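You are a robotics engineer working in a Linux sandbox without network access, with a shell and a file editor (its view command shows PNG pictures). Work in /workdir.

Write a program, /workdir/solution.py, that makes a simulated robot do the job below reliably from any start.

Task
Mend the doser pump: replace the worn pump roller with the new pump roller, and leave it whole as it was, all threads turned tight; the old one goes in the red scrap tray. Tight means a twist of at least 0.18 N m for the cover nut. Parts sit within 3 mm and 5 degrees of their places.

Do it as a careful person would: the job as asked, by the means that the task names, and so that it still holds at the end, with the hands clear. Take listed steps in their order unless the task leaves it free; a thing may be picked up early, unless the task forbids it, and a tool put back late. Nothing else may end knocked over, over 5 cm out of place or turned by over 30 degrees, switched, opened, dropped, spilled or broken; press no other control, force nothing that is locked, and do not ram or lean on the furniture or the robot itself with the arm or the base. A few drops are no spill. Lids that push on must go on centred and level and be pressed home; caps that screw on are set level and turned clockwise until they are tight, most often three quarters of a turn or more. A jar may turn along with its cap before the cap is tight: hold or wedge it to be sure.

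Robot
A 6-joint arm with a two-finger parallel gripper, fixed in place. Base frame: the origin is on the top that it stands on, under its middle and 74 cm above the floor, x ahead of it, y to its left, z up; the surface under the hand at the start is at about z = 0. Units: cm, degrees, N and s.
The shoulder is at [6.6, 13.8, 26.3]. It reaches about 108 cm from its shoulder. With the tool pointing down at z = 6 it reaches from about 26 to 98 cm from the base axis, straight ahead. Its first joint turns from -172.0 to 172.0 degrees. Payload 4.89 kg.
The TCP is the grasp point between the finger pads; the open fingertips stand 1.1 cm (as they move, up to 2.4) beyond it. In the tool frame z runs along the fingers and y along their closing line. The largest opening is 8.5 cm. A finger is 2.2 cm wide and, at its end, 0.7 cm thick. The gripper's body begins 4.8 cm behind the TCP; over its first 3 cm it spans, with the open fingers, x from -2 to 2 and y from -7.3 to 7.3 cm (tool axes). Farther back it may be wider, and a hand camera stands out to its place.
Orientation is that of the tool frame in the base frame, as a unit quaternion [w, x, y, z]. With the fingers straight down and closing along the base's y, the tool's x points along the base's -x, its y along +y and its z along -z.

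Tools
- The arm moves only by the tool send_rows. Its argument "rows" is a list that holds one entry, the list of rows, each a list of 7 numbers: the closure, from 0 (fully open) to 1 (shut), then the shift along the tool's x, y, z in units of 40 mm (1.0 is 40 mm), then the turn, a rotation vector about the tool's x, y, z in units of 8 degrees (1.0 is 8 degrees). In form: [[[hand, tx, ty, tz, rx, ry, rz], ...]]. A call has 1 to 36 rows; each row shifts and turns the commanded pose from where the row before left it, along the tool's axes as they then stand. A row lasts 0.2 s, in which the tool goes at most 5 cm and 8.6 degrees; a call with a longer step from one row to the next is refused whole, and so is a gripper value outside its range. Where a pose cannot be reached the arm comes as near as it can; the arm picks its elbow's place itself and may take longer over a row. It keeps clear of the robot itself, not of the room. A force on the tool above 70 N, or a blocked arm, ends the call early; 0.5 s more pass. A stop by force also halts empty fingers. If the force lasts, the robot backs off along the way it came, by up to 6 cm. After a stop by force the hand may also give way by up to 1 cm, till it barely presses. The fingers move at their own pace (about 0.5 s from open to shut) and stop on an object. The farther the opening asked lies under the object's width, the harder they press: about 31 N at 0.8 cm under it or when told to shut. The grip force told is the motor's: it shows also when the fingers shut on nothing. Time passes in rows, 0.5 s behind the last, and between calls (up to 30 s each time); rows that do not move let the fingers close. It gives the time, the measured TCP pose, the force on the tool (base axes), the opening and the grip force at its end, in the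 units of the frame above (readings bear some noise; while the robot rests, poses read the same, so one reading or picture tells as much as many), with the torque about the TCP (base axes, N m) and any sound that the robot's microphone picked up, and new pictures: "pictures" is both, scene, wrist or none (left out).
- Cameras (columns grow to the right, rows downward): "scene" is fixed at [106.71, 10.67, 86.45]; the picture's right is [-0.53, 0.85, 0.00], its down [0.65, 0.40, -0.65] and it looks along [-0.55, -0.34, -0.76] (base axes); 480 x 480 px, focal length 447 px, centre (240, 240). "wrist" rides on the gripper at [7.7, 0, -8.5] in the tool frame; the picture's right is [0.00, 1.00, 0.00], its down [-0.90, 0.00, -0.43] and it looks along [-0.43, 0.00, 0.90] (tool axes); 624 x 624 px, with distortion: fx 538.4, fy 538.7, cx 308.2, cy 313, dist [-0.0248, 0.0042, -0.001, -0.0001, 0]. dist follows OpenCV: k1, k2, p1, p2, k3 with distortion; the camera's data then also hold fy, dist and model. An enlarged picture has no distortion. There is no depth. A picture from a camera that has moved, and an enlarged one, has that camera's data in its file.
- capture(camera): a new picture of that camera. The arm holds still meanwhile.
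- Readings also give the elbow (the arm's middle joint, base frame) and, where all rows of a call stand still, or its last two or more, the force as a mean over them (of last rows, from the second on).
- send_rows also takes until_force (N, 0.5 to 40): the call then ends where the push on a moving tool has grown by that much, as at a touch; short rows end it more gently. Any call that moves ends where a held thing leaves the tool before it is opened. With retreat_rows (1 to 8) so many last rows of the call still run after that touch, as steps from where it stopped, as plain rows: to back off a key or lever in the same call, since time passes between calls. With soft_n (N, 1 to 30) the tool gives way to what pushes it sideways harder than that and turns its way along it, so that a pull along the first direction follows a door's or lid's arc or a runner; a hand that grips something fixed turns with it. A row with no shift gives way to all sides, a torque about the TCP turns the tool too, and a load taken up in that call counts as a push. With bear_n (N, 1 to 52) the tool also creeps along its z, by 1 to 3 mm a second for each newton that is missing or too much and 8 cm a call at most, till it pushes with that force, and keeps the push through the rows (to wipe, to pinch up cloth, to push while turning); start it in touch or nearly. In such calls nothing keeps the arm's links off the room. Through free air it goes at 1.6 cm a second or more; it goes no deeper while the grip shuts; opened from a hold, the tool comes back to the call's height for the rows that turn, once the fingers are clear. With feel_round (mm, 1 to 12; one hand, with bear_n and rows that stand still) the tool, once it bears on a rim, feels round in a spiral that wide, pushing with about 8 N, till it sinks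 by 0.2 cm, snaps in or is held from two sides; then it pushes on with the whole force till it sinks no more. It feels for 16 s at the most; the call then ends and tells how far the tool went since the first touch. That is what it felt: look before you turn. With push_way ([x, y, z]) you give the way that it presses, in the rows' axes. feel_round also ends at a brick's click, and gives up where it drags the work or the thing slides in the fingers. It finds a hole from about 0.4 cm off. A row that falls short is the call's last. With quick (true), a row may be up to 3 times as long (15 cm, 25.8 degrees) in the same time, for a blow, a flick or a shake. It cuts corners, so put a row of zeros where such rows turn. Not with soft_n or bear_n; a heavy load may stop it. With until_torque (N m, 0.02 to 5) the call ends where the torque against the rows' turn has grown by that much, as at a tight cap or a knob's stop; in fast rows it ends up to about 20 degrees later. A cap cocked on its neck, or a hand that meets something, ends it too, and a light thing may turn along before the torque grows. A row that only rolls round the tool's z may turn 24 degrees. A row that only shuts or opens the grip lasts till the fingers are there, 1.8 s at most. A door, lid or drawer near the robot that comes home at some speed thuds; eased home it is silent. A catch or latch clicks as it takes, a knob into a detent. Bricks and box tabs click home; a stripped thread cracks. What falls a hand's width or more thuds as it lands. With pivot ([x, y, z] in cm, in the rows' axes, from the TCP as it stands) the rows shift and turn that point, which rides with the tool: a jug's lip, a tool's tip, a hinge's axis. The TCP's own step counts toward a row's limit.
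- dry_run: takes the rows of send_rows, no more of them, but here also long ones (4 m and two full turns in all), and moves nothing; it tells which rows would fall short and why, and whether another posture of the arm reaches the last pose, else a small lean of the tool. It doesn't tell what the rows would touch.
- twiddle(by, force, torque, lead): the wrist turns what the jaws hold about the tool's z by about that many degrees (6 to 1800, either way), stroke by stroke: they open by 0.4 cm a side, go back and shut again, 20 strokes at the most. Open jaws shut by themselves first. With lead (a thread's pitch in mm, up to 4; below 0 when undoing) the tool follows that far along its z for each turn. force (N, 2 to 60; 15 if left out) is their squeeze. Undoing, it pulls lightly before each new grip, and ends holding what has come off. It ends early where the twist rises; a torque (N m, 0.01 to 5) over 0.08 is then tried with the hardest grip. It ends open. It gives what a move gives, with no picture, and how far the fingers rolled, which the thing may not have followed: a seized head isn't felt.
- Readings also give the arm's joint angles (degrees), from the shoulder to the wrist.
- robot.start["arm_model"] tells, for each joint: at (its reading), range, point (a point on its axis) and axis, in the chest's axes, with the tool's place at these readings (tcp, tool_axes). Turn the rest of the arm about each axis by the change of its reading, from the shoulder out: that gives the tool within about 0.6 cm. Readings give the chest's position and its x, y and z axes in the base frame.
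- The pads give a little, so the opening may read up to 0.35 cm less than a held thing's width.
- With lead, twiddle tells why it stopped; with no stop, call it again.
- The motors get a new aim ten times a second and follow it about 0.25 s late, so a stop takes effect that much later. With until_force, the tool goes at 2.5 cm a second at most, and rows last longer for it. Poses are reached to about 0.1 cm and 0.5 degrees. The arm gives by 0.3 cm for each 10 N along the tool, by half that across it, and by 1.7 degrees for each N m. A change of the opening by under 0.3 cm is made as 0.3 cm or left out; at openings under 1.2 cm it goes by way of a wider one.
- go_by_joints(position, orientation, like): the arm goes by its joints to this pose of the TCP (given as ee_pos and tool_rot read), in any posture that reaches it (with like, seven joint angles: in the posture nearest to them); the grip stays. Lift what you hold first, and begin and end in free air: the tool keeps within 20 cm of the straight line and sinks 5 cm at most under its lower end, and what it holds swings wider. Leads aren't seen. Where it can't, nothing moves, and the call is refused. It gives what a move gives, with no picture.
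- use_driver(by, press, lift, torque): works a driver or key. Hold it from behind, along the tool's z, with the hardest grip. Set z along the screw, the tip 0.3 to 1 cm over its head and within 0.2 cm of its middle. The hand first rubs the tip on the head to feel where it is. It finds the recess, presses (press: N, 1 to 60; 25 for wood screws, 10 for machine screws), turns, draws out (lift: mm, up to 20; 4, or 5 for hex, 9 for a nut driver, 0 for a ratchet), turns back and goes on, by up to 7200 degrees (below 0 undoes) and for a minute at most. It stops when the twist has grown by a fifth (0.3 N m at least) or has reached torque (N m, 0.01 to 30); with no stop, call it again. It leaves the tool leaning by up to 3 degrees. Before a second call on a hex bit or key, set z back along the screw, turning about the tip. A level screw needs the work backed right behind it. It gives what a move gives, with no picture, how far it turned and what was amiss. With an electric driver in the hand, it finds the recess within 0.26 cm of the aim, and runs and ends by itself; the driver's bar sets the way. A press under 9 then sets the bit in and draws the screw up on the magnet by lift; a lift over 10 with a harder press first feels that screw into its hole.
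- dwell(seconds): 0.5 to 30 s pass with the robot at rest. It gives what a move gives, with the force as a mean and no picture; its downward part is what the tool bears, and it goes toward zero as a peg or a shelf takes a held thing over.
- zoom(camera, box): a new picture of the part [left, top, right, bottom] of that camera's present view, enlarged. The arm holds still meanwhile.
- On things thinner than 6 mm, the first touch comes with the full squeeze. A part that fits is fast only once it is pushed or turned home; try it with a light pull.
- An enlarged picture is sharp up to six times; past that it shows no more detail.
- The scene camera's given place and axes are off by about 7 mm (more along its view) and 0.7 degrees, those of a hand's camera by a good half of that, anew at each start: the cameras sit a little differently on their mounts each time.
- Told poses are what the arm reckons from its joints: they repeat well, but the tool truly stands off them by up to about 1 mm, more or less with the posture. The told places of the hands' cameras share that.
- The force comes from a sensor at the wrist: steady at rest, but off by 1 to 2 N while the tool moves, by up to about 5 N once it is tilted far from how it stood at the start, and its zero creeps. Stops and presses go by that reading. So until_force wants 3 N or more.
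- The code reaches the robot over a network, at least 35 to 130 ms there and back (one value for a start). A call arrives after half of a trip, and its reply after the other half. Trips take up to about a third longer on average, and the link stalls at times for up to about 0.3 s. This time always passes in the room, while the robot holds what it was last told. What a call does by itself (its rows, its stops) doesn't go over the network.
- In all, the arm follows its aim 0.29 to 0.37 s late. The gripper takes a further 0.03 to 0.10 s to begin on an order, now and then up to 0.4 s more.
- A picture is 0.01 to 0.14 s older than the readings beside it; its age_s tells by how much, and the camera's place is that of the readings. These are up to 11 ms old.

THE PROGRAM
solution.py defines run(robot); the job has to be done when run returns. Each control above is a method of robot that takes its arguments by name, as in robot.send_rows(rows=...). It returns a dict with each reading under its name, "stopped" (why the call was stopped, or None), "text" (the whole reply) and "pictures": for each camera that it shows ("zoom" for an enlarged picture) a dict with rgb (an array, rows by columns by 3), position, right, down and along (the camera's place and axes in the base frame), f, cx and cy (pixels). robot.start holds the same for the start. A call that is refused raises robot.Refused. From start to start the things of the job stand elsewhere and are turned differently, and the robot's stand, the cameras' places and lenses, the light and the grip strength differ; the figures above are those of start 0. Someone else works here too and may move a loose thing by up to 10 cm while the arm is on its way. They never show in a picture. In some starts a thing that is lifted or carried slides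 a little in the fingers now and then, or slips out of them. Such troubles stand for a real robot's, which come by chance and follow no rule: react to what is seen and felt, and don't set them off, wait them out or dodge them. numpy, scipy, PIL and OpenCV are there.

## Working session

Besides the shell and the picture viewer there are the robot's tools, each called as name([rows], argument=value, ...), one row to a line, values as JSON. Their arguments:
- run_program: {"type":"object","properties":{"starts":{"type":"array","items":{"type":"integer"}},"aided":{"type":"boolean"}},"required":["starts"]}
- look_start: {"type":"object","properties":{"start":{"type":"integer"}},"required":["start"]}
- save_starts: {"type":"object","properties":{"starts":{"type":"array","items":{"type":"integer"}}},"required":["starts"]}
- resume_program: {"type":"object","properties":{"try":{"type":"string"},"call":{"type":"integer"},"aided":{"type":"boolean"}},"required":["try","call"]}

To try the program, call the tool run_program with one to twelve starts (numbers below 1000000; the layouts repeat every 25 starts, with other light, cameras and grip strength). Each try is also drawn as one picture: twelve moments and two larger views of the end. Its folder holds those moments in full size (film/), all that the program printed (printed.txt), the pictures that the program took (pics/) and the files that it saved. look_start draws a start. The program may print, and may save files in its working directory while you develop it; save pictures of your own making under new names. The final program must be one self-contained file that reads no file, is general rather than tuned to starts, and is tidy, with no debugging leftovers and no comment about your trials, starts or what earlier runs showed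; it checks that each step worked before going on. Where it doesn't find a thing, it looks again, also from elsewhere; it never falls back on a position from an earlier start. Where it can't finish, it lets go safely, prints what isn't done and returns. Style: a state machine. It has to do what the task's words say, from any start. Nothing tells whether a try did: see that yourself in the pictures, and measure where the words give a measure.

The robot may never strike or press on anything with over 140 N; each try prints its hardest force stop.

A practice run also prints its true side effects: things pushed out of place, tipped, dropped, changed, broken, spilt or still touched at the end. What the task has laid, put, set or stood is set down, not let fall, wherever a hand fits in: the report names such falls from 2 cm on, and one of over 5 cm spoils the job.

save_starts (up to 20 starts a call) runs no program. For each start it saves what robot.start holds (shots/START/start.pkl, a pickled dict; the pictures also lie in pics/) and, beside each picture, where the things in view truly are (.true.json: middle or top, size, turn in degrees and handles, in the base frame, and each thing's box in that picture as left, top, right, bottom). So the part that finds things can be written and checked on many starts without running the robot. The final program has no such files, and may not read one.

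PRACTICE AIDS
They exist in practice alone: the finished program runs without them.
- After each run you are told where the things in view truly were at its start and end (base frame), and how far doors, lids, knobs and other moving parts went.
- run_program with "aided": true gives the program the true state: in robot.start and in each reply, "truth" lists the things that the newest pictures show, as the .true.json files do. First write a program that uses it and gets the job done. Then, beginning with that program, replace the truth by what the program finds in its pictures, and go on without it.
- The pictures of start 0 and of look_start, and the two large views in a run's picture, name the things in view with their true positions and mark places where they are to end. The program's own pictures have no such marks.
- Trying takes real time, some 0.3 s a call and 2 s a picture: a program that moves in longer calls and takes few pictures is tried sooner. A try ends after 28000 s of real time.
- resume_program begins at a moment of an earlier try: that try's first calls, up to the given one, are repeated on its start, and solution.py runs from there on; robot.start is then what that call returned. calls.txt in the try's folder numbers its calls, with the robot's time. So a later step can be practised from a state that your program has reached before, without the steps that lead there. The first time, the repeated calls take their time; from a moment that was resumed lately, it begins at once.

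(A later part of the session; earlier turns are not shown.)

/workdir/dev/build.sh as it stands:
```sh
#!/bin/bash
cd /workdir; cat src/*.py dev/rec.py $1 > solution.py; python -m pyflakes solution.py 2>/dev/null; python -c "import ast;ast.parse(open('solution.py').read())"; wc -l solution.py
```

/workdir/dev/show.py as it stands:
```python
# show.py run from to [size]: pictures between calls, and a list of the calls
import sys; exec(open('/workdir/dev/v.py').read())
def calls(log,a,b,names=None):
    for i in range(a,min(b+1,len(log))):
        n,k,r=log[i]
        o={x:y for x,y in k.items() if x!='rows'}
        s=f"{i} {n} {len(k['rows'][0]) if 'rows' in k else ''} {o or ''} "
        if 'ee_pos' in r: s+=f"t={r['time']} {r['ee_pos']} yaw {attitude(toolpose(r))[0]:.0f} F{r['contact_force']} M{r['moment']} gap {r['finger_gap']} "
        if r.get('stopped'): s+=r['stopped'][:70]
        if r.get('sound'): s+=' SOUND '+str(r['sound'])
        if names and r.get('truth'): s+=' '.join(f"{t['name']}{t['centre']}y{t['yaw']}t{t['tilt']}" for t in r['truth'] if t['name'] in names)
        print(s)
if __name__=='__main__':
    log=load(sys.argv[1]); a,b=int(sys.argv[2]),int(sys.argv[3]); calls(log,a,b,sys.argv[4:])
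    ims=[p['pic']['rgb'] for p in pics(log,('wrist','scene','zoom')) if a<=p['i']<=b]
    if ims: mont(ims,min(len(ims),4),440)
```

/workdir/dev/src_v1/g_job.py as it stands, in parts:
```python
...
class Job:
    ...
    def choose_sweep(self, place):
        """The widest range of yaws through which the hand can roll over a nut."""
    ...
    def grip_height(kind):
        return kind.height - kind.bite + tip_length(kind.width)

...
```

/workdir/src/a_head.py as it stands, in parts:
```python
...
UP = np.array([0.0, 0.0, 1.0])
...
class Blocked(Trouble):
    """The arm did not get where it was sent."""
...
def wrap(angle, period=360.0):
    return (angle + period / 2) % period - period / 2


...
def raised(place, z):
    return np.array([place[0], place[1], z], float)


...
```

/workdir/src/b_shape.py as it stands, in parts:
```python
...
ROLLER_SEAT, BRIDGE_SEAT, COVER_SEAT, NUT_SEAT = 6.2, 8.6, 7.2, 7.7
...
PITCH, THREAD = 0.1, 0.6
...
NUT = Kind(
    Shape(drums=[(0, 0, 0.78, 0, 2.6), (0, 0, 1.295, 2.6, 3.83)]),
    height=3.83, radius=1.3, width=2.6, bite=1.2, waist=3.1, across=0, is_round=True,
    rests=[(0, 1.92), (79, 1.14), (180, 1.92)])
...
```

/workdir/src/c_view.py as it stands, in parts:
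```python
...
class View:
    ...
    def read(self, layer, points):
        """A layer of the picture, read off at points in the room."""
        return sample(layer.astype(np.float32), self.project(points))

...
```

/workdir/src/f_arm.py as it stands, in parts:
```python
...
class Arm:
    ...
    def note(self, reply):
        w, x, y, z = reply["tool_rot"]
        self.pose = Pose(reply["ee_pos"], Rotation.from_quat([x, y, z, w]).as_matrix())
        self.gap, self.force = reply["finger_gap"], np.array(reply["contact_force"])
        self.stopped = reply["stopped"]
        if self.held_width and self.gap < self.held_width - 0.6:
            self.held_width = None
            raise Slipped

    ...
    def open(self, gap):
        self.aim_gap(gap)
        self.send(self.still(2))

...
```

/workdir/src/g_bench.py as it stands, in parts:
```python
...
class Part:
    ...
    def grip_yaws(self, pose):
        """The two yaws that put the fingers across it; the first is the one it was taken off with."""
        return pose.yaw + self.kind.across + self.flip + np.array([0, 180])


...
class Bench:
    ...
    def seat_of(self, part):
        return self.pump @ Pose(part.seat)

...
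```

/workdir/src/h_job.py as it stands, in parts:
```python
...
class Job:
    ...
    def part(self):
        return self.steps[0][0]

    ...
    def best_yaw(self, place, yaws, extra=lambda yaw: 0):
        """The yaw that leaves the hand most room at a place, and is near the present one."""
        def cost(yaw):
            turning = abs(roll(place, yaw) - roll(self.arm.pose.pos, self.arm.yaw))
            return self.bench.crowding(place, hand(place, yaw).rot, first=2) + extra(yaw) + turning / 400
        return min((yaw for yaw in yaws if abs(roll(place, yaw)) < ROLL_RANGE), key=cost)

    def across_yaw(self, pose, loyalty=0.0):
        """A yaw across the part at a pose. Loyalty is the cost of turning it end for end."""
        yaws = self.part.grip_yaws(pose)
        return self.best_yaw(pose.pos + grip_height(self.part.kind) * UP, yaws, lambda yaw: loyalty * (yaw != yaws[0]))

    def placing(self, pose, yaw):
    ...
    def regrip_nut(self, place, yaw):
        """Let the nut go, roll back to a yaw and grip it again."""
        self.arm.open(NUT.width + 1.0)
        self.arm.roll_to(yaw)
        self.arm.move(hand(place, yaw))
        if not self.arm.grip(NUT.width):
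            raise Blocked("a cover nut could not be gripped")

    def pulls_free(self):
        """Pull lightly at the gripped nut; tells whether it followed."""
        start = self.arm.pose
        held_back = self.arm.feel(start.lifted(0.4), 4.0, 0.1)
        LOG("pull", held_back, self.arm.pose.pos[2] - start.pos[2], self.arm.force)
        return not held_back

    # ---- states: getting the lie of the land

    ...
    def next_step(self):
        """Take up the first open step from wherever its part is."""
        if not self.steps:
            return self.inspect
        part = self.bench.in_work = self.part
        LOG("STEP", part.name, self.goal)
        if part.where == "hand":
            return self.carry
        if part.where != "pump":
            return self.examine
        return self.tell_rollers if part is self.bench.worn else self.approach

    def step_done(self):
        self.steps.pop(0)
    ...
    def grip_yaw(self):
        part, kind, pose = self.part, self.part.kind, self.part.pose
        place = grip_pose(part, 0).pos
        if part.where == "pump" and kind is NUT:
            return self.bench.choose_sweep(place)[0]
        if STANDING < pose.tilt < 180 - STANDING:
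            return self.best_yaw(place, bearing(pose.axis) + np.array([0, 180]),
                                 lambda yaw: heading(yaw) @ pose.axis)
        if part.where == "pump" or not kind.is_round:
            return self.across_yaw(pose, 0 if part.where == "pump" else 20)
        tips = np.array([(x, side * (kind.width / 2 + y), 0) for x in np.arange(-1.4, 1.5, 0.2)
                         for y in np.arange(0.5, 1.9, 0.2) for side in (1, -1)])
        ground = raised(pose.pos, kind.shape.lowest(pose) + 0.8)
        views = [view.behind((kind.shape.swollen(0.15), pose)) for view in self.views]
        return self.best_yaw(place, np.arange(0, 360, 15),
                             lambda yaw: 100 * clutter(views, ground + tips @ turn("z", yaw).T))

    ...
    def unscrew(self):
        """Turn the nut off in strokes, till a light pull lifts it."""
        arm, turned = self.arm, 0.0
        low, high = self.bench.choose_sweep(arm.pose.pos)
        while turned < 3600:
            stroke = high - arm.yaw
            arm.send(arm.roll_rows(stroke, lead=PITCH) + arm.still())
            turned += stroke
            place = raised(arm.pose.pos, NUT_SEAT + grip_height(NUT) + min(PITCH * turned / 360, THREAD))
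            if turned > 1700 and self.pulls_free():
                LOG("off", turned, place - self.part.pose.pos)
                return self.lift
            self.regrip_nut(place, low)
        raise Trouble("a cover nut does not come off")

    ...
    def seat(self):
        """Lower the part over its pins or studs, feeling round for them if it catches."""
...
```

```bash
        view = self.hover(self.lowering(bench.tray, yaw).lifted(6))
        red, shown = painted([view], "red", circle(*bench.tray[:2], 4, TRAY_FLOOR)[0])
        LOG("tray", bench.tray, (red > 0.3).sum(), shown.sum())
        if (red > 0.3).sum() < 0.8 * shown.sum() or not self.touch_down(self.lowering(bench.tray, yaw)):
            return self.retry(self.scrap, "could not be set in the tray")
        self.release("tray")
        return self.check

    def seat(self):
        """Lower the part over its pins or studs, feeling round for them if it catches."""
        part, kind, arm, bench = self.part, self.part.kind, self.arm, self.bench
        seat = bench.seat_of(part)
        yaw = bench.choose_sweep(seat.pos + grip_height(NUT) * UP)[1] if kind is NUT else self.across_yaw(seat, 20)
        entry = (STUD_TOP if kind in (NUT, COVER) else PIN_TOP) - seat.pos[2]
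        if not bench.sight_pump([self.hover(self.placing(seat, yaw).lifted(entry + 1.5))]):
            return self.retry(self.refind_pump, "has no pump to go on")
        if self.held.tilt < 173:
            return self.retry(self.set_aside, "hangs askew in the fingers")
        tool = self.placing(bench.seat_of(part), yaw)
        home = tool.pos[2] + (THREAD if kind is NUT else 0)
        arm.move(tool.lifted(entry + 0.5))
        arm.feel(tool.lifted(-0.6), 4.0, 0.12)
        LOG("seat", arm.pose.pos[2] - home, arm.pose.pos - tool.pos, arm.force)
        for _ in range(2):
            if arm.pose.pos[2] > home + 0.25:
                arm.feel_round()
                LOG("felt", arm.pose.pos[2] - home, arm.pose.pos - tool.pos, arm.stopped)
        if arm.pose.pos[2] > home + 0.25:
            arm.rise(entry + 1.5)
            return self.retry(self.set_aside if part.tries % 2 else self.seat, "does not go on")
        if kind is NUT:
            return self.screw
        self.release("pump")
        return self.check

    def set_aside(self):
        """Put the held part down so as to take it afresh."""
        self.steps.insert(0, (self.part, "loose"))
        return self.carry

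    def screw(self):
        """Run the nut down its thread in strokes, then tighten it."""
        arm, turned, snug = self.arm, 0.0, False
        self.part.where, self.part.pose = "pump", self.bench.seat_of(self.part)
        low, high = self.bench.choose_sweep(arm.pose.pos)
        while turned < 3600 and not snug:
            left = max(THREAD - PITCH * turned / 360, 0)
            self.regrip_nut(raised(arm.pose.pos, NUT_SEAT + grip_height(NUT) + left - 0.05), high)
            snug = arm.send(arm.roll_rows(low - high, 22.0 if left > 0.2 else 12.0, PITCH) + arm.still(),
                            until_torque=SNUG)
            turned += high - arm.yaw
            LOG("stroke", turned, snug, arm.pose.pos, arm.force)
        place = raised(arm.pose.pos, NUT_SEAT + grip_height(NUT))
        if snug and turned > 1400:
            arm.open(NUT.width + 1.0)
            arm.move(hand(place, (low + high) / 2))
            if any(arm.twist(TIGHT) for _ in range(3)):
                arm.open(NUT.width + 1.2)
                return self.check
        self.regrip_nut(place + left * UP, low)
        return self.retry(self.unscrew, "does not tighten")

    def check(self):
        """Draw the fingers off the part and see that it stands where it belongs."""
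        part, kind, bench = self.part, self.part.kind, self.bench
        self.arm.rise(3.5)
        self.arm.open(LOOKING_GAP)
        views = [self.look()]
        if part.where == "pump":
            bench.sight_pump(views)
            seat = bench.seat_of(part)
            part.pose = fit(kind.shape, seat, views, (0.1, 0.1, 0.3, 2, 2, 0 if kind.is_round else 2), 0.3)
            score = support(kind.shape, part.pose, views)
            good = score > 0.4 and np.linalg.norm(part.pose.pos - seat.pos) < 0.3 and part.pose.tilt < 4
            LOG("check", score, part.pose.pos - seat.pos, part.pose.tilt)
        else:
            score, pose = bench.sight_part(part, views)
            good = score > 0.4
            LOG("check", score, pose.pos - part.pose.pos, pose.tilt)
        if good:
            return self.step_done
        part.where = "pump" if kind is NUT and part.where == "pump" else "loose"
        return self.retry(self.next_step, "does not stand where it was put")

    # ---- states: setbacks

    def slipped(self):
        self.part.where, self.part.pose = "loose", Pose(raised(self.arm.pose.pos, 0))
        return self.retry(self.search, "keeps slipping from the fingers")

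    def search(self):
        self.hunt(self.part)
        return self.examine

    def refind_pump(self):
        """Find the pump again after it was moved."""
        bench = self.bench
        if not any(bench.spot_pump(self.look_round(bench.pump.pos, z, 4, spread=4)) for z in (30.0, SURVEY_Z)):
            raise Trouble("the pump was not found again")
        for part in bench.parts:
            part.spot = None
        return self.next_step

    def blocked(self, trouble):
        """Back off upwards and begin the step again."""
        if not self.bench.in_work or not self.steps or self.part.tries >= TRIES:
            raise Trouble(trouble)
        self.part.tries += 4
        LOG("retry blocked", trouble)
        if self.part.where != "hand":
            self.arm.open(self.part.kind.width + 1.2)
        self.arm.rise(5)
        return self.next_step

    # ---- states: the end

    def inspect(self):
        """Look the closed pump over, and take the hand away."""
        self.arm.aim_gap(FULL_GAP)
        views = self.look_round(self.bench.pump.pos, TRAVEL_Z, 2)
        whole = self.bench.sight_pump(views)
        self.arm.rise(ABOVE_ALL - TRAVEL_Z)
        print("The pump is mended." if whole else "All steps are done, but the pump does not look as it should.")

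    def give_up(self, trouble):
        """Put down what is held, take the hand away and tell what is left to do."""
        print(f"Not finished: {trouble}.")
        for part, goal in self.steps:
            print(f"Not done: {part.name}, to go {dict(loose='aside', tray='in the tray', pump='on the pump')[goal]}.")
        with suppress(Trouble, Slipped, self.robot.Refused):
            if self.arm.held_width and self.part.where == "hand" and self.arm.pose.pos[2] > 0:
                tool = self.lowering(self.bench.choose_spot(self.part.kind).pos, self.arm.yaw)
                self.travel(tool.lifted(5))
                self.arm.feel(tool.lifted(-1.0), 3.0, 0.2)
        with suppress(Trouble, self.robot.Refused):
            self.arm.open(max(self.arm.gap, 2.6) + 1.2 if self.arm.closure else FULL_GAP)
            self.arm.rise(max(ABOVE_ALL - self.arm.pose.pos[2], 0))


def run(robot):
    Job(robot).run()
EOF
python - <<'EOF'
s=open('/workdir/src/a_head.py').read()
s=s.replace("from dataclasses import dataclass\nfrom functools import cached_property","from contextlib import suppress\nfrom dataclasses import dataclass\nfrom functools import cached_property, partial")
open('/workdir/src/a_head.py','w').write(s)
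EOF
dev/build.sh; grep -n "rose to" -r runs/00[5-8]*/printed.txt | head -3 | cut -c1-400
```

```text
1559 solution.py
runs/008_start0/printed.txt:17: 83.9 [60.78, -18.34, 12.64] [-0.003, -0.239, 0.971, 0.0] F [-0.35, -0.64, 0.05] M [0.12, -0.06, -0.01] gap 3.83 0.0 stop the twist at the wrist rose to the torque asked for ['fingers rolled: 29.0', 'strokes: 2', 'stopped: the twist at the wrist rose to the torque asked for']
runs/008_start0/printed.txt:19: 96.0 [60.8, -18.33, 12.66] [-0.003, -0.137, 0.991, 0.001] F [-0.37, -0.57, 0.14] M [0.08, -0.06, 0.01] gap 3.83 0.1 stop the twist at the wrist rose to the torque asked for ['fingers rolled: 0.0', 'strokes: 2', 'stopped: the twist at the wrist rose to the torque asked for']
runs/008_start0/printed.txt:21: 108.4 [60.82, -18.33, 12.67] [-0.003, -0.021, 1.0, 0.001] F [-0.22, -0.09, 0.19] M [-0.02, -0.04, 0.0] gap 3.83 0.1 stop the twist at the wrist rose to the torque asked for ['fingers rolled: 1.0', 'strokes: 2', 'stopped: the twist at the wrist rose to the torque asked for']
```

```bash
cd /workdir && cat > dev/ed.py <<'EOF'
def sub(f,a,b,n=1):
    f='/workdir/src/'+f
    s=open(f).read(); assert s.count(a)>=1,(f,a); open(f,'w').write(s.replace(a,b) if n==0 else s.replace(a,b,n))
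EOF
python - <<'EOF'
exec(open('/workdir/dev/ed.py').read())
J='h_job.py'
sub(J,'''            raise Blocked("a cover nut could not be gripped")''','''            raise Slipped''')
sub(J,'''        return not held_back

''','''        return not held_back and self.arm.force[2] > resting - 2.5

''')
sub(J,'''    def pulls_free(self):
        """Pull lightly at the gripped nut; tells whether it followed."""''','''    def pulls_free(self, resting):
        """Pull lightly at the gripped nut; tells whether it followed, and followed alone."""''')
sub(J,'''        arm, turned = self.arm, 0.0
        low, high = self.bench.choose_sweep(arm.pose.pos)
        while turned < 3600:''','''        arm, turned, start = self.arm, 0.0, self.arm.pose
        low, high = self.bench.choose_sweep(start.pos)
        while turned < 3600:''')
sub(J,'''            place = raised(arm.pose.pos, NUT_SEAT + grip_height(NUT) + min(PITCH * turned / 360, THREAD))
            if turned > 1700 and self.pulls_free():''','''            place = raised(arm.pose.pos, start.pos[2] + min(PITCH * turned / 360, THREAD))
            if (turned > 1700 or self.part.tries) and self.pulls_free():''')
sub(J,'def pulls_free(self, resting):','def pulls_free(self):')
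sub(J,'self.arm.force[2] > resting - 2.5','self.arm.force[2] > -2.5')
sub(J,'''        if part.where != "pump":
            return self.lift
        part.flip = 180 * (abs(wrap(part.pose.yaw + kind.across - yaw)) > 90)
        return self.unscrew if kind is NUT else self.lift
''','''        if part.where == "pump":
            part.flip = 180 * (abs(wrap(part.pose.yaw + kind.across - yaw)) > 90)
        on_stud = kind is NUT and np.linalg.norm(part.pose.pos - self.bench.seat_of(part).pos) < 1
        return self.unscrew if on_stud else self.lift
''')
sub(J,'''    def across_yaw(self, pose, loyalty=0.0):
        """A yaw across the part at a pose. Loyalty is the cost of turning it end for end."""
        yaws = self.part.grip_yaws(pose)
        return self.best_yaw(pose.pos + grip_height(self.part.kind) * UP, yaws, lambda yaw: loyalty * (yaw != yaws[0]))
''','''    def across_yaw(self, pose, same_way=False):
        """A yaw across the part at a pose; with same_way, one that avoids turning it end for end."""
        kind, yaws = self.part.kind, self.part.grip_yaws(pose)
        toll = 20 * (same_way and not kind.is_round)
        return self.best_yaw(pose.pos + grip_height(kind) * UP, yaws, lambda yaw: toll * (yaw != yaws[0]))
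''')
sub(J,'self.across_yaw(pose, 0 if part.where == "pump" else 20)','self.across_yaw(pose, same_way=part.where != "pump")')
sub(J,'''        yaw = bench.choose_sweep(seat.pos + grip_height(NUT) * UP)[1] if kind is NUT else self.across_yaw(seat, 20)
''','''        if kind is NUT:
            yaw = bench.choose_sweep(seat.pos + grip_height(NUT) * UP)[1]
        else:
            yaw = self.across_yaw(seat, same_way=True)
''')
sub(J,' and self.part.where == "hand" and self.arm.pose.pos[2] > 0:',' and self.part.where == "hand":')
EOF
dev/build.sh
```

```text
1563 solution.py
```

run_program(starts=[1,2,3,5,7,8], aided=true)

```text
start 1: the program ran to its end; ended at 824 s after 388 calls; force stops 0; side effects: none; picture: runs/012_start1/film.png
truly, at the start (base frame, cm): doser pump middle [54.6, -30.4, 4.8], turned -170.0 degrees; pump roller middle [52.7, -6.7, 1.2], turned -177.0 degrees; pump roller middle [55.2, -33.9, 7.4], turned -170.0 degrees; rotor bridge middle [54.8, -31.4, 9.7], turned -170.0 degrees; pump cover middle [54.8, -31.4, 9.4], turned -170.0 degrees; cover nut middle [61.5, -30.2, 9.6], turned -170.0 degrees; cover nut middle [48.1, -32.6, 9.6], turned -170.0 degrees; worn pump roller middle [54.3, -29.0, 7.4], turned -170.0 degrees; doser scrap tray top [28.4, -23.8, 0.4], turned 158.0 degrees; yellow parts board middle [83.4, -26.4, 1.1], turned 172.0 degrees
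truly, at the end (base frame, cm): doser pump middle [54.5, -30.5, 4.8], turned -170.0 degrees; pump roller middle [54.2, -29.0, 7.4], turned -151.0 degrees; pump roller middle [55.1, -33.9, 7.4], turned -170.0 degrees; rotor bridge middle [54.7, -31.5, 9.7], turned -170.0 degrees; pump cover middle [54.6, -31.5, 9.4], turned -171.0 degrees; cover nut middle [61.3, -30.3, 9.6], turned 6.0 degrees; cover nut middle [47.9, -32.6, 9.6], turned -67.0 degrees; worn pump roller middle [28.5, -24.0, 1.6], turned -45.0 degrees; doser scrap tray top [28.4, -23.8, 0.4], turned 158.0 degrees; amber cup middle [35.5, -47.0, 4.6], turned -4.0 degrees; doser pump leaflet middle [77.3, -53.1, 13.3], turned -177.0 degrees; red scrap tray middle [28.4, -23.8, 1.5], turned 158.0 degrees; yellow parts board middle [83.4, -26.4, 1.1], turned 172.0 degrees
The pump is mended.
real 1510 retries 0

start 2: the program ran to its end; ended at 700 s after 345 calls; force stops 0; side effects: none; picture: runs/012_start2/film.png
truly, at the start (base frame, cm): doser pump middle [55.5, -31.5, 4.8], turned 178.0 degrees; pump roller middle [60.4, -3.3, 1.2], turned 141.0 degrees; pump roller middle [55.4, -35.0, 7.4], turned 178.0 degrees; rotor bridge middle [55.5, -32.5, 9.7], turned 178.0 degrees; pump cover middle [55.5, -32.5, 9.4], turned 178.0 degrees; cover nut middle [62.3, -32.8, 9.6], turned 178.0 degrees; cover nut middle [48.7, -32.3, 9.6], turned 178.0 degrees; worn pump roller middle [55.6, -30.0, 7.4], turned 178.0 degrees; doser scrap tray top [30.7, -21.2, 0.4], turned 32.0 degrees; red scrap tray middle [30.7, -21.2, 1.5], turned 32.0 degrees
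truly, at the end (base frame, cm): doser pump middle [55.5, -31.5, 4.8], turned 178.0 degrees; pump roller middle [55.6, -30.0, 7.4], turned 155.0 degrees; pump roller middle [55.4, -35.0, 7.4], turned 178.0 degrees; rotor bridge middle [63.3, -19.7, 1.1], turned 58.0 degrees; pump cover middle [48.5, -9.5, 2.2], turned 140.0 degrees; cover nut middle [71.5, -10.5, 1.9], turned 79.0 degrees; cover nut middle [21.4, -37.6, 1.9], turned 17.0 degrees; worn pump roller middle [30.5, -21.1, 1.6], turned -90.0 degrees; doser scrap tray top [30.7, -21.2, 0.4], turned 32.0 degrees; yellow parts board middle [88.7, -25.5, 1.1], turned -158.0 degrees; doser pump leaflet middle [76.2, -52.9, 13.3], turned -177.0 degrees
Not finished: the rotor bridge could not be gripped.
Not done: rotor bridge, to go on the pump.
Not done: cover, to go on the pump.
Not done: cover nut 1, to go on the pump.
Not done: cover nut 2, to go on the pump.
real 1014 retries 13

start 3: the program ran to its end; ended at 926 s after 411 calls; force stops 0; side effects: none; picture: runs/012_start3/film.png
truly, at the start (base frame, cm): doser pump middle [37.9, 3.1, 4.8], turned -82.0 degrees; pump roller middle [25.1, 22.7, 2.0], turned -127.0 degrees; pump roller middle [41.4, 3.5, 7.4], turned -82.0 degrees; rotor bridge middle [38.9, 3.2, 9.7], turned -82.0 degrees; pump cover middle [38.9, 3.2, 9.4], turned -82.0 degrees; cover nut middle [38.0, 9.9, 9.6], turned -82.0 degrees; cover nut middle [39.8, -3.6, 9.6], turned -82.0 degrees; worn pump roller middle [36.4, 2.9, 7.4], turned -82.0 degrees; doser scrap tray top [56.0, -26.8, 0.4], turned -77.0 degrees; red scrap tray middle [56.0, -26.8, 1.5], turned -77.0 degrees; amber cup middle [68.2, -1.7, 4.6], turned 131.0 degrees
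truly, at the end (base frame, cm): doser pump middle [37.8, 3.0, 4.8], turned -82.0 degrees; pump roller middle [36.3, 2.8, 7.4], turned -160.0 degrees; pump roller middle [41.2, 3.5, 7.4], turned -82.0 degrees; rotor bridge middle [38.7, 3.1, 9.7], turned -82.0 degrees; pump cover middle [38.8, 3.1, 9.4], turned 98.0 degrees; cover nut middle [37.8, 9.9, 9.6], turned -170.0 degrees; cover nut middle [39.7, -3.6, 9.6], turned 22.0 degrees; worn pump roller middle [56.2, -26.9, 1.6], turned 165.0 degrees; doser scrap tray top [56.0, -26.8, 0.4], turned -77.0 degrees; doser pump leaflet middle [45.9, 29.4, 13.3], turned -44.0 degrees; amber cup middle [68.2, -1.7, 4.6], turned 131.0 degrees; yellow parts board middle [16.3, 18.7, 1.1], turned -50.0 degrees
The pump is mended.
real 1625 retries 1

start 5: the program ran to its end; ended at 880 s after 390 calls; force stops 0; side effects: none; picture: runs/012_start5/film.png
truly, at the start (base frame, cm): doser pump middle [58.1, -13.0, 4.8], turned 176.0 degrees; pump roller middle [55.1, -28.3, 1.2], turned 47.0 degrees; pump roller middle [57.8, -16.5, 7.4], turned 176.0 degrees; rotor bridge middle [58.0, -14.0, 9.7], turned 176.0 degrees; pump cover middle [58.0, -14.0, 9.4], turned 176.0 degrees; cover nut middle [64.8, -14.4, 9.6], turned 176.0 degrees; cover nut middle [51.2, -13.5, 9.6], turned 176.0 degrees; worn pump roller middle [58.2, -11.5, 7.4], turned 176.0 degrees; doser scrap tray top [31.4, -23.7, 0.4], turned 89.0 degrees; yellow parts board middle [84.4, -20.7, 1.1], turned 173.0 degrees
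truly, at the end (base frame, cm): doser pump middle [58.0, -13.0, 4.8], turned 176.0 degrees; pump roller middle [58.1, -11.6, 7.4], turned 90.0 degrees; pump roller middle [57.8, -16.5, 7.4], turned 176.0 degrees; rotor bridge middle [58.0, -14.1, 9.7], turned 177.0 degrees; pump cover middle [58.0, -14.0, 9.4], turned 177.0 degrees; cover nut middle [64.7, -14.5, 9.6], turned 44.0 degrees; cover nut middle [51.2, -13.6, 9.6], turned -59.0 degrees; worn pump roller middle [31.4, -23.6, 1.6], turned -31.0 degrees; doser scrap tray top [31.4, -23.7, 0.4], turned 89.0 degrees; yellow parts board middle [84.4, -20.7, 1.1], turned 173.0 degrees; red scrap tray middle [31.4, -23.7, 1.5], turned 89.0 degrees; doser pump leaflet middle [72.2, -48.6, 13.3], turned -177.0 degrees
The pump is mended.
real 1491 retries 0

start 7: the program ran to its end; ended at 852 s after 390 calls; force stops 0; side effects: none; picture: runs/012_start7/film.png
truly, at the start (base frame, cm): doser pump middle [60.2, -21.9, 4.8], turned -158.0 degrees; pump roller middle [64.9, -36.6, 1.2], turned 178.0 degrees; pump roller middle [61.5, -25.2, 7.4], turned -158.0 degrees; rotor bridge middle [60.6, -22.8, 9.7], turned -158.0 degrees; pump cover middle [60.6, -22.8, 9.4], turned -158.0 degrees; cover nut middle [66.9, -20.3, 9.6], turned -158.0 degrees; cover nut middle [54.3, -25.4, 9.6], turned -158.0 degrees; worn pump roller middle [59.7, -20.5, 7.4], turned -158.0 degrees; doser scrap tray top [29.5, -23.9, 0.4], turned -162.0 degrees
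truly, at the end (base frame, cm): doser pump middle [60.2, -21.9, 4.8], turned -159.0 degrees; pump roller middle [59.6, -20.5, 7.4], turned 137.0 degrees; pump roller middle [61.5, -25.1, 7.4], turned -159.0 degrees; rotor bridge middle [60.6, -22.8, 9.7], turned -159.0 degrees; pump cover middle [60.6, -22.8, 9.4], turned -159.0 degrees; cover nut middle [66.9, -20.3, 9.6], turned -177.0 degrees; cover nut middle [54.2, -25.3, 9.6], turned -152.0 degrees; worn pump roller middle [29.3, -23.9, 1.6], turned -45.0 degrees; doser scrap tray top [29.5, -23.9, 0.4], turned -162.0 degrees; doser pump leaflet middle [71.8, -54.9, 13.3], turned 180.0 degrees; yellow parts board middle [86.8, -23.7, 1.1], turned -164.0 degrees
The pump is mended.
real 1607 retries 0

start 8: the program ran to its end; ended at 1117 s after 542 calls; force stops 0; side effects: none; picture: runs/012_start8/film.png
truly, at the start (base frame, cm): doser pump middle [44.6, -10.5, 4.8], turned -83.0 degrees; pump roller middle [43.2, 6.9, 1.2], turned 50.0 degrees; pump roller middle [48.1, -10.1, 7.4], turned -83.0 degrees; rotor bridge middle [45.6, -10.4, 9.7], turned -83.0 degrees; pump cover middle [45.6, -10.4, 9.4], turned -83.0 degrees; cover nut middle [44.8, -3.7, 9.6], turned -83.0 degrees; cover nut middle [46.4, -17.2, 9.6], turned -83.0 degrees; worn pump roller middle [43.1, -10.7, 7.4], turned -83.0 degrees; doser scrap tray top [63.8, -35.6, 0.4], turned -14.0 degrees; red scrap tray middle [63.8, -35.6, 1.5], turned -14.0 degrees
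truly, at the end (base frame, cm): doser pump middle [44.4, -10.5, 4.8], turned -82.0 degrees; pump roller middle [43.0, -10.7, 7.4], turned 75.0 degrees; pump roller middle [47.9, -10.0, 7.4], turned -82.0 degrees; rotor bridge middle [45.4, -10.4, 9.7], turned -82.0 degrees; pump cover middle [45.5, -10.3, 9.4], turned -82.0 degrees; cover nut middle [44.5, -3.6, 9.6], turned -8.0 degrees; cover nut middle [46.3, -17.1, 9.6], turned 19.0 degrees; worn pump roller middle [63.8, -35.8, 1.6], turned 165.0 degrees; doser scrap tray top [63.8, -35.6, 0.4], turned -14.0 degrees; doser pump leaflet middle [54.4, 21.2, 13.3], turned -45.0 degrees; amber cup middle [75.3, -8.8, 4.6], turned 131.0 degrees; yellow parts board middle [28.3, 8.3, 1.1], turned -39.0 degrees
The pump is mended.
real 1901 retries 9
```

```bash
cd /workdir; for s in 1 2 3 5 7 8; do echo "== $s"; grep -E "survey [0-9]|retry|spotted|brown|felt|missed|sites" runs/012_start$s/trace.txt | cut -c1-190 | head -44; done
```

```text
== 1
  22 survey 0.29 [54.75 -31.54 0.00] -170.00 [0.21 -0.18 0.42] [0.23 0.47 0.00] 0.68
  22 spotted new roller 0.90 [[52.66 -6.83 0.00] 0.00] [0.90 0.17 0.00 0.00]
 174 brown 1.00 0.02
== 2
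  22 survey 0.18 [55.52 -32.40 0.00] 178.15 [0.26 0.13 0.11] [-0.18 -0.01 0.15] 0.66
  22 spotted new roller 0.93 [[60.29 -3.08 -0.01] 0.00] [0.93 0.00 0.00 0.00]
 174 brown 1.00 0.10
 223 retry rotor bridge was not where it had been seen
 227 spotted rotor bridge 0.80 [[63.30 -19.65 0.08] 0.00] [0.80 0.25 0.00 0.00]
 231 missed stopped in row 9: the force on the tool changed by as much as was asked; the commanded pose now lies on the row's line, as far along as the tool got 3.44
 233 retry rotor bridge could not be gripped
 241 missed stopped in row 9: the force on the tool changed by as much as was asked; the commanded pose now lies on the row's line, as far along as the tool got 3.44
 243 retry rotor bridge could not be gripped
 251 missed stopped in row 9: the force on the tool changed by as much as was asked; the commanded pose now lies on the row's line, as far along as the tool got 3.44
 253 retry rotor bridge could not be gripped
 261 missed stopped in row 9: the force on the tool changed by as much as was asked; the commanded pose now lies on the row's line, as far along as the tool got 3.44
 263 retry rotor bridge could not be gripped
 271 missed stopped in row 9: the force on the tool changed by as much as was asked; the commanded pose now lies on the row's line, as far along as the tool got 3.44
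 273 retry rotor bridge could not be gripped
 281 missed stopped in row 9: the force on the tool changed by as much as was asked; the commanded pose now lies on the row's line, as far along as the tool got 3.44
 283 retry rotor bridge could not be gripped
 291 missed stopped in row 9: the force on the tool changed by as much as was asked; the commanded pose now lies on the row's line, as far along as the tool got 3.44
 293 retry rotor bridge could not be gripped
 301 missed stopped in row 9: the force on the tool changed by as much as was asked; the commanded pose now lies on the row's line, as far along as the tool got 3.44
 303 retry rotor bridge could not be gripped
 311 missed stopped in row 9: the force on the tool changed by as much as was asked; the commanded pose now lies on the row's line, as far along as the tool got 3.44
 313 retry rotor bridge could not be gripped
 321 missed stopped in row 10: the force on the tool changed by as much as was asked; the commanded pose now lies on the row's line, as far along as the tool got 3.44
 323 retry rotor bridge could not be gripped
 331 missed stopped in row 9: the force on the tool changed by as much as was asked; the commanded pose now lies on the row's line, as far along as the tool got 3.44
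 333 retry rotor bridge could not be gripped
 341 missed stopped in row 9: the force on the tool changed by as much as was asked; the commanded pose now lies on the row's line, as far along as the tool got 3.44
 343 retry rotor bridge could not be gripped
== 3
  22 survey 0.20 [39.02 3.13 -0.00] -82.22 [-0.20 -0.45 -1.03] [-0.45 0.27 0.16] 0.63
  22 spotted new roller 0.99 [[25.22 22.68 0.66] 0.00] [0.99 0.46 0.43 0.24]
 174 brown 1.00 0.03
 247 retry cover keeps slipping from the fingers
 257 spotted cover 0.73 [[30.97 -18.74 0.06] 0.00] [0.73 0.42 0.27 0.23]
 359 felt -0.02 [-0.07 0.06 0.58] stopped in row 3: it sank and bears again, or is held from two sides; the commanded pose is now the measured one
== 5
  22 survey 0.14 [58.14 -14.00 0.00] 176.26 [-0.09 0.11 0.21] [-0.11 -0.03 0.21] 0.63
  22 spotted new roller 0.86 [[55.31 -28.36 -0.01] 0.00] [0.86 0.28 0.15 0.05]
 174 brown 1.00 0.08
== 7
  22 survey 0.31 [60.72 -22.83 -0.00] -158.14 [0.36 -0.32 -0.59] [0.05 0.28 -0.13] 0.60
  22 spotted new roller 0.90 [[65.05 -36.56 -0.03] 0.00] [0.90 0.40 0.02 0.00]
 174 brown 1.00 0.18
 274 felt -0.06 [-0.07 -0.04 0.54] stopped in row 3: it sank and bears again, or is held from two sides; the commanded pose is now the measured one
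 338 felt -0.09 [-0.02 0.06 0.51] stopped in row 3: it sank and bears again, or is held from two sides; the commanded pose is now the measured one
== 8
  22 survey 0.19 [45.58 -10.37 -0.00] -83.19 [-0.19 0.08 -0.42] [0.03 -0.18 0.15] 0.64
  22 spotted new roller 0.65 [[42.24 7.78 1.51] 96.29] [0.65 0.33 0.24 0.08]
 177 retry cover keeps slipping from the fingers
 187 spotted cover 0.69 [[45.52 -10.34 7.19] 0.00] [0.69 0.67 0.36 0.08]
 198 retry cover keeps slipping from the fingers
 208 spotted cover 0.67 [[45.51 -10.28 7.20] 0.00] [0.67 0.67 0.32 0.08]
 250 brown 1.00 0.11
 283 sites [[17.06 [46.58 -43.37 0.00] 315] [17.95 [42.58 -41.37 0.00] 330]]
 299 retry new roller could not be stood up
 305 retry new roller was not where it had been seen
 311 retry new roller was not where it had been seen
 317 retry new roller was not where it had been seen
 323 retry new roller was not where it had been seen
 329 retry new roller was not where it had been seen
 335 retry new roller was not where it had been seen
```

```bash
cd /workdir && awk '$1>=215 && $1<=243' runs/012_start2/trace.txt | cut -c1-150; python dev/show.py 012_start2 219 232 'rotor bridge' | cut -c1-250
```

```text
 217 pump [-0.03 0.00] -0.00 0.82
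 217 check 0.80 [0.02 0.02 -0.02] 0.46
 217 -- step_done
 217 -- next_step
 217 STEP rotor bridge pump
 217 -- examine
 221 examine 0.71 [-0.11 0.05 0.04] 0.00
 221 -- approach
 223 approach 0.00 [-0.10 -0.11 0.00] 0.00
 223 retry rotor bridge was not where it had been seen
 223 -- examine
 227 examine 0.00 [-0.01 0.15 0.00] 0.00
 227 spotted rotor bridge 0.80 [[63.30 -19.65 0.08] 0.00] [0.80 0.25 0.00 0.00]
 227 -- approach
 229 approach 0.79 [0.05 -0.01 -0.12] 0.00
 229 -- grasp
 231 missed stopped in row 9: the force on the tool changed by as much as was asked; the commanded pose now lies on the row's line, as far along as th
 233 retry rotor bridge could not be gripped
 233 -- next_step
 233 STEP rotor bridge pump
 233 -- examine
 237 examine 0.71 [-0.06 0.03 0.07] 0.00
 237 -- approach
 239 approach 0.81 [0.06 -0.04 -0.09] 0.00
 239 -- grasp
 241 missed stopped in row 9: the force on the tool changed by as much as was asked; the commanded pose now lies on the row's line, as far along as th
 243 retry rotor bridge could not be gripped
 243 -- next_step
 243 STEP rotor bridge pump
 243 -- examine
219 capture  {'camera': 'wrist'} rotor bridge[63.4, -14.4, 1.1]y60.0t0
220 send_rows 9  t=465.3 [63.47, -14.37, 21.06] yaw -102 F[0.1, 1.0, -0.5] M[-0.14, 0.02, -0.02] gap 6.52 rotor bridge[63.4, -14.4, 1.1]y60.0t0
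221 capture  {'camera': 'wrist'} rotor bridge[63.4, -14.4, 1.1]y60.0t0
222 send_rows 19  t=470.1 [63.47, -14.3, 7.04] yaw -30 F[0.1, 1.4, -0.2] M[-0.2, 0.0, -0.01] gap 6.52 rotor bridge[63.3, -19.7, 1.1]y58.0t0
223 capture  {'camera': 'wrist'} rotor bridge[63.3, -19.7, 1.1]y58.0t0
224 send_rows 19  t=474.8 [63.39, -14.25, 20.99] yaw -102 F[0.2, 1.0, -0.3] M[-0.16, 0.04, -0.03] gap 6.52 rotor bridge[63.3, -19.7, 1.1]y58.0t0
225 capture  {'camera': 'wrist'} rotor bridge[63.3, -19.7, 1.1]y58.0t0
226 send_rows 9  t=477.4 [63.43, -14.23, 20.96] yaw 48 F[0.3, 1.2, -0.4] M[-0.15, 0.06, 0.0] gap 6.52 rotor bridge[63.3, -19.7, 1.1]y58.0t0
227 capture  {'camera': 'wrist'} rotor bridge[63.3, -19.7, 1.1]y58.0t0
228 send_rows 19  t=486.4 [63.32, -19.67, 7.2] yaw -32 F[-0.1, 0.8, -0.1] M[-0.13, 0.0, -0.01] gap 6.52 rotor bridge[63.3, -19.7, 1.1]y58.0t0
229 capture  {'camera': 'wrist'} rotor bridge[63.3, -19.7, 1.1]y58.0t0
230 send_rows 3  t=487.9 [63.37, -19.67, 5.74] yaw -32 F[0.6, 0.9, -0.4] M[-0.14, 0.1, -0.01] gap 3.44 rotor bridge[63.3, -19.7, 1.1]y58.0t0
231 send_rows 10 {'until_force': 5.0} t=490.4 [63.37, -19.65, 3.67] yaw -32 F[0.4, 1.0, 0.1] M[-0.14, 0.06, -0.02] gap 3.44 stopped in row 9: the force on the tool changed by as much as was askerotor bridge[63.3, -19.7, 1.1]y58.0t0
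232 send_rows 2  t=491.4 [63.36, -19.65, 3.67] yaw -32 F[-0.2, 0.8, -0.4] M[-0.1, -0.03, -0.03] gap 3.44 rotor bridge[63.3, -19.7, 1.1]y58.0t0
```

View /workdir/m.png

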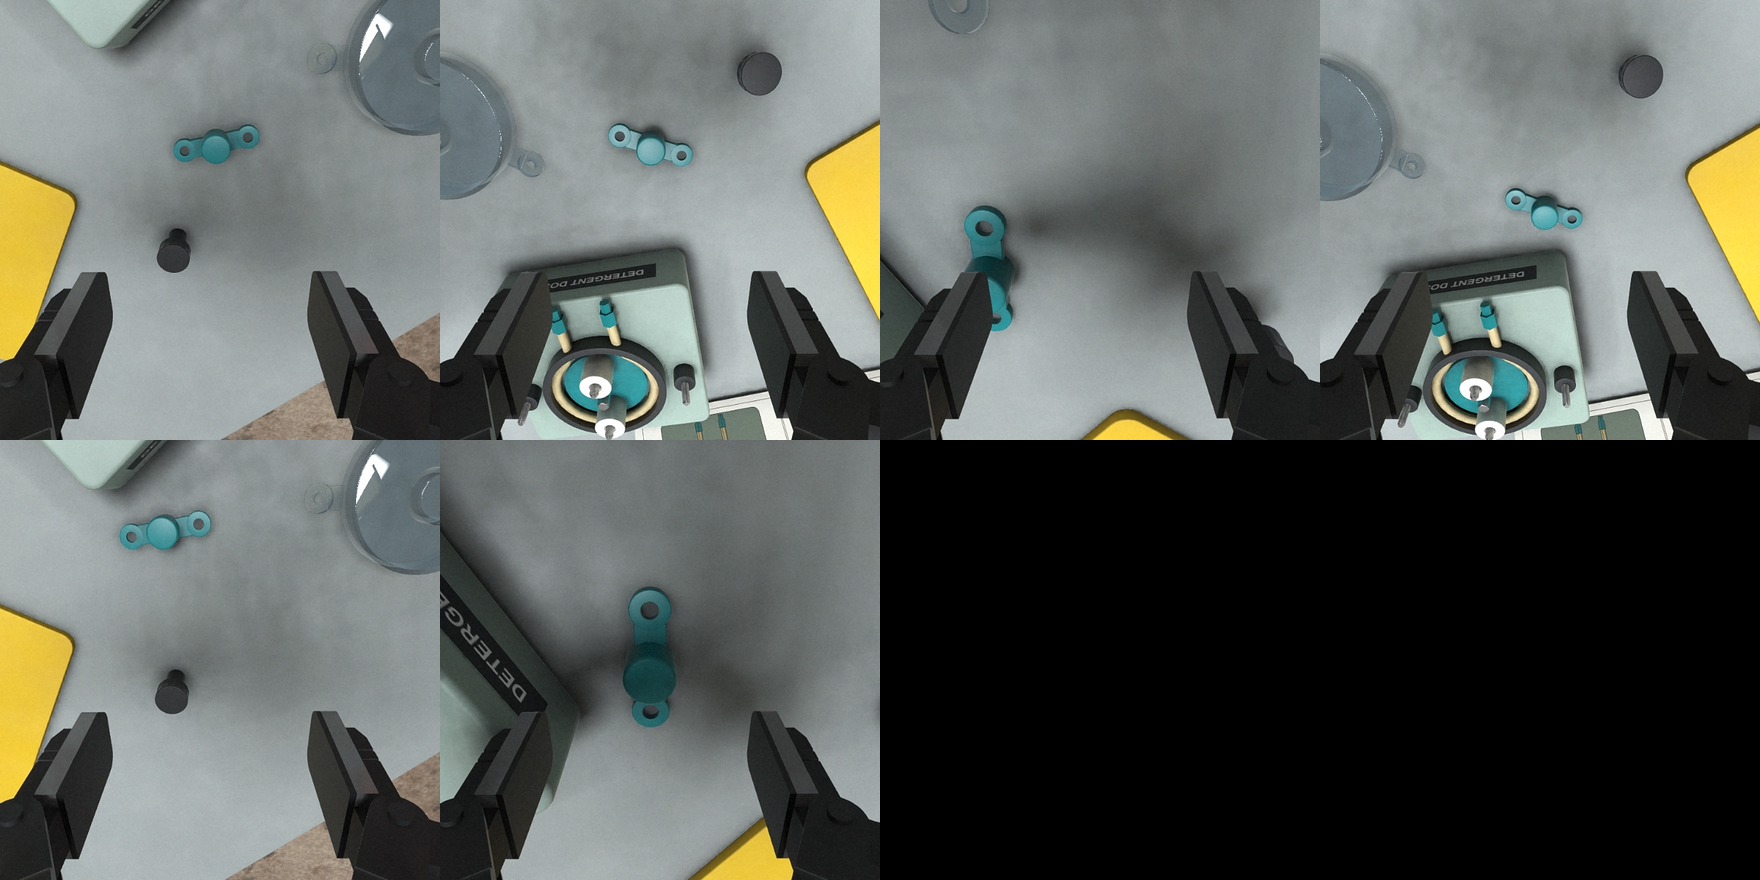

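```bash
cd /workdir && python dev/show.py 012_start8 168 178 'pump cover' | cut -c1-260; python dev/show.py 012_start8 194 199 'pump cover' | cut -c1-260; python dev/show.py 012_start3 243 248 'pump cover' | cut -c1-260; awk '$1>=150 && $1<=172' runs/012_start8/trace.txt | grep -v -- '--' | cut -c1-120 | tail -8
```

```text
168 send_rows 2  t=363.8 [37.61, -30.42, 5.03] yaw 90 F[-0.5, 0.2, 0.2] M[-0.03, -0.08, 0.03] gap 3.84 pump cover[45.5, -10.4, 9.4]y-83.0t0
169 send_rows 4  t=365.4 [37.65, -30.41, 8.53] yaw 90 F[-0.1, 0.9, -0.6] M[-0.16, -0.01, -0.01] gap 3.84 pump cover[45.5, -10.4, 9.4]y-83.0t0
170 send_rows 2  t=366.7 [37.65, -30.41, 8.53] yaw 90 F[0.1, 0.7, -0.6] M[-0.13, 0.02, -0.01] gap 6.53 pump cover[45.5, -10.4, 9.4]y-83.0t0
171 capture  {'camera': 'wrist'} pump cover[45.5, -10.4, 9.4]y-83.0t0
172 send_rows 21  t=371.8 [45.54, -10.39, 16.59] yaw 7 F[-0.2, 0.7, -0.3] M[-0.12, -0.04, 0.03] gap 6.53 pump cover[45.5, -10.4, 9.4]y-83.0t0
173 capture  {'camera': 'wrist'} pump cover[45.5, -10.4, 9.4]y-83.0t0
174 send_rows 3  t=373.4 [45.52, -10.35, 15.07] yaw 8 F[-0.1, 0.4, 0.1] M[-0.08, -0.02, 0.01] gap 4.63 pump cover[45.5, -10.4, 9.4]y-83.0t0
175 send_rows 10 {'until_force': 5.0} t=376.1 [45.51, -10.29, 12.56] yaw 8 F[0.0, 0.6, 0.0] M[-0.1, 0.01, 0.01] gap 4.63 pump cover[45.5, -10.4, 9.4]y-83.0t0
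176 send_rows 2  t=378.1 [45.5, -10.29, 12.57] yaw 8 F[-0.3, 0.2, 0.0] M[-0.06, -0.05, 0.01] gap 3.41 pump cover[45.5, -10.3, 9.4]y-83.0t0
177 send_rows 9 {'until_force': 40.0} t=380.5 [45.5, -10.27, 16.15] yaw 8 F[-0.1, 0.2, -0.4] M[-0.04, 0.0, 0.0] gap 0.0 stopped in row 9: the held thing left the tool; the commanded pose is pump cover[45.5, -10.4, 9.4]y-83.0t0
178 send_rows 22  t=385.6 [45.5, -10.25, 30.0] yaw 110 F[0.6, 0.2, 0.9] M[-0.03, 0.07, 0.0] gap 8.52 pump cover[45.5, -10.4, 9.4]y-83.0t0
194 send_rows 3  t=411.7 [45.46, -10.22, 15.17] yaw 7 F[-0.3, 0.1, 0.2] M[-0.02, -0.05, 0.01] gap 4.61 pump cover[45.5, -10.4, 9.4]y-83.0t0
195 send_rows 10 {'until_force': 5.0} t=414.4 [45.49, -10.33, 12.57] yaw 7 F[-0.3, 0.3, 0.1] M[-0.07, -0.06, 0.0] gap 4.61 pump cover[45.5, -10.4, 9.4]y-83.0t0
196 send_rows 2  t=416.5 [45.48, -10.33, 12.57] yaw 7 F[-1.1, 0.7, 0.2] M[-0.14, -0.15, 0.0] gap 3.41 pump cover[45.5, -10.3, 9.4]y-83.0t0
197 send_rows 9 {'until_force': 40.0} t=419.0 [45.47, -10.29, 16.15] yaw 7 F[0.0, 0.2, -0.6] M[-0.05, -0.01, 0.02] gap 3.41 pump cover[45.5, -10.3, 13.0]y-83.0t0
198 send_rows 15  t=420.7 [39.28, -14.71, 21.03] yaw 1 F[0.3, 1.0, 0.4] M[-0.17, 0.07, 0.02] gap 0.0 stopped in row 6: the held thing left the tool; the commanded pose is pump cover[45.5, -10.3, 9.4]y-83.0t0
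199 send_rows 21  t=425.6 [39.28, -14.7, 29.97] yaw 99 F[-0.2, 0.8, 0.0] M[-0.13, -0.02, 0.01] gap 8.52 pump cover[45.5, -10.3, 9.4]y-83.0t0
243 capture  {'camera': 'wrist'} pump cover[30.9, -18.9, 2.2]y-180.0t0
244 send_rows 3  t=530.2 [31.08, -18.83, 7.95] yaw -90 F[0.3, -0.1, -0.1] M[0.04, 0.03, 0.01] gap 4.64 pump cover[30.9, -18.9, 2.2]y-180.0t0
245 send_rows 10 {'until_force': 5.0} t=533.0 [31.06, -18.85, 5.39] yaw -90 F[0.4, -0.2, -0.1] M[0.05, 0.04, 0.01] gap 4.64 pump cover[30.9, -18.9, 2.2]y-180.0t0
246 send_rows 2  t=534.6 [31.07, -18.85, 5.39] yaw -90 F[0.0, 0.1, 0.3] M[0.08, 0.05, 0.0] gap 3.4 pump cover[31.1, -18.9, 2.2]y-180.0t0
247 send_rows 9 {'until_force': 40.0} t=536.6 [31.07, -18.82, 8.54] yaw -90 F[-0.2, 0.3, -0.4] M[-0.02, -0.03, 0.0] gap 0.0 stopped in row 8: the held thing left the tool; the commanded pose is pump cover[30.9, -18.7, 2.2]y180.0t0
248 send_rows 26  t=542.6 [31.06, -18.78, 30.01] yaw -206 F[0.0, 0.2, -0.3] M[-0.02, -0.01, 0.01] gap 8.48 pump cover[30.9, -18.7, 2.2]y180.0t0
 153 pull True 0.00 [-0.20 0.80 0.20]
 159 pull False 0.40 [-0.80 0.10 0.10]
 159 off 2250.43 [-0.14 0.05 5.59]
 164 held [0.89 0.86 0.82] [-0.11 0.03 0.05] [0.13 -0.11 0.00]
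 167 touch down False True [-0.01 -0.01 -0.01] [-0.60 0.00 0.80]
 171 check 0.87 [-0.02 -0.02 -0.00] 0.00
 171 STEP cover loose
```

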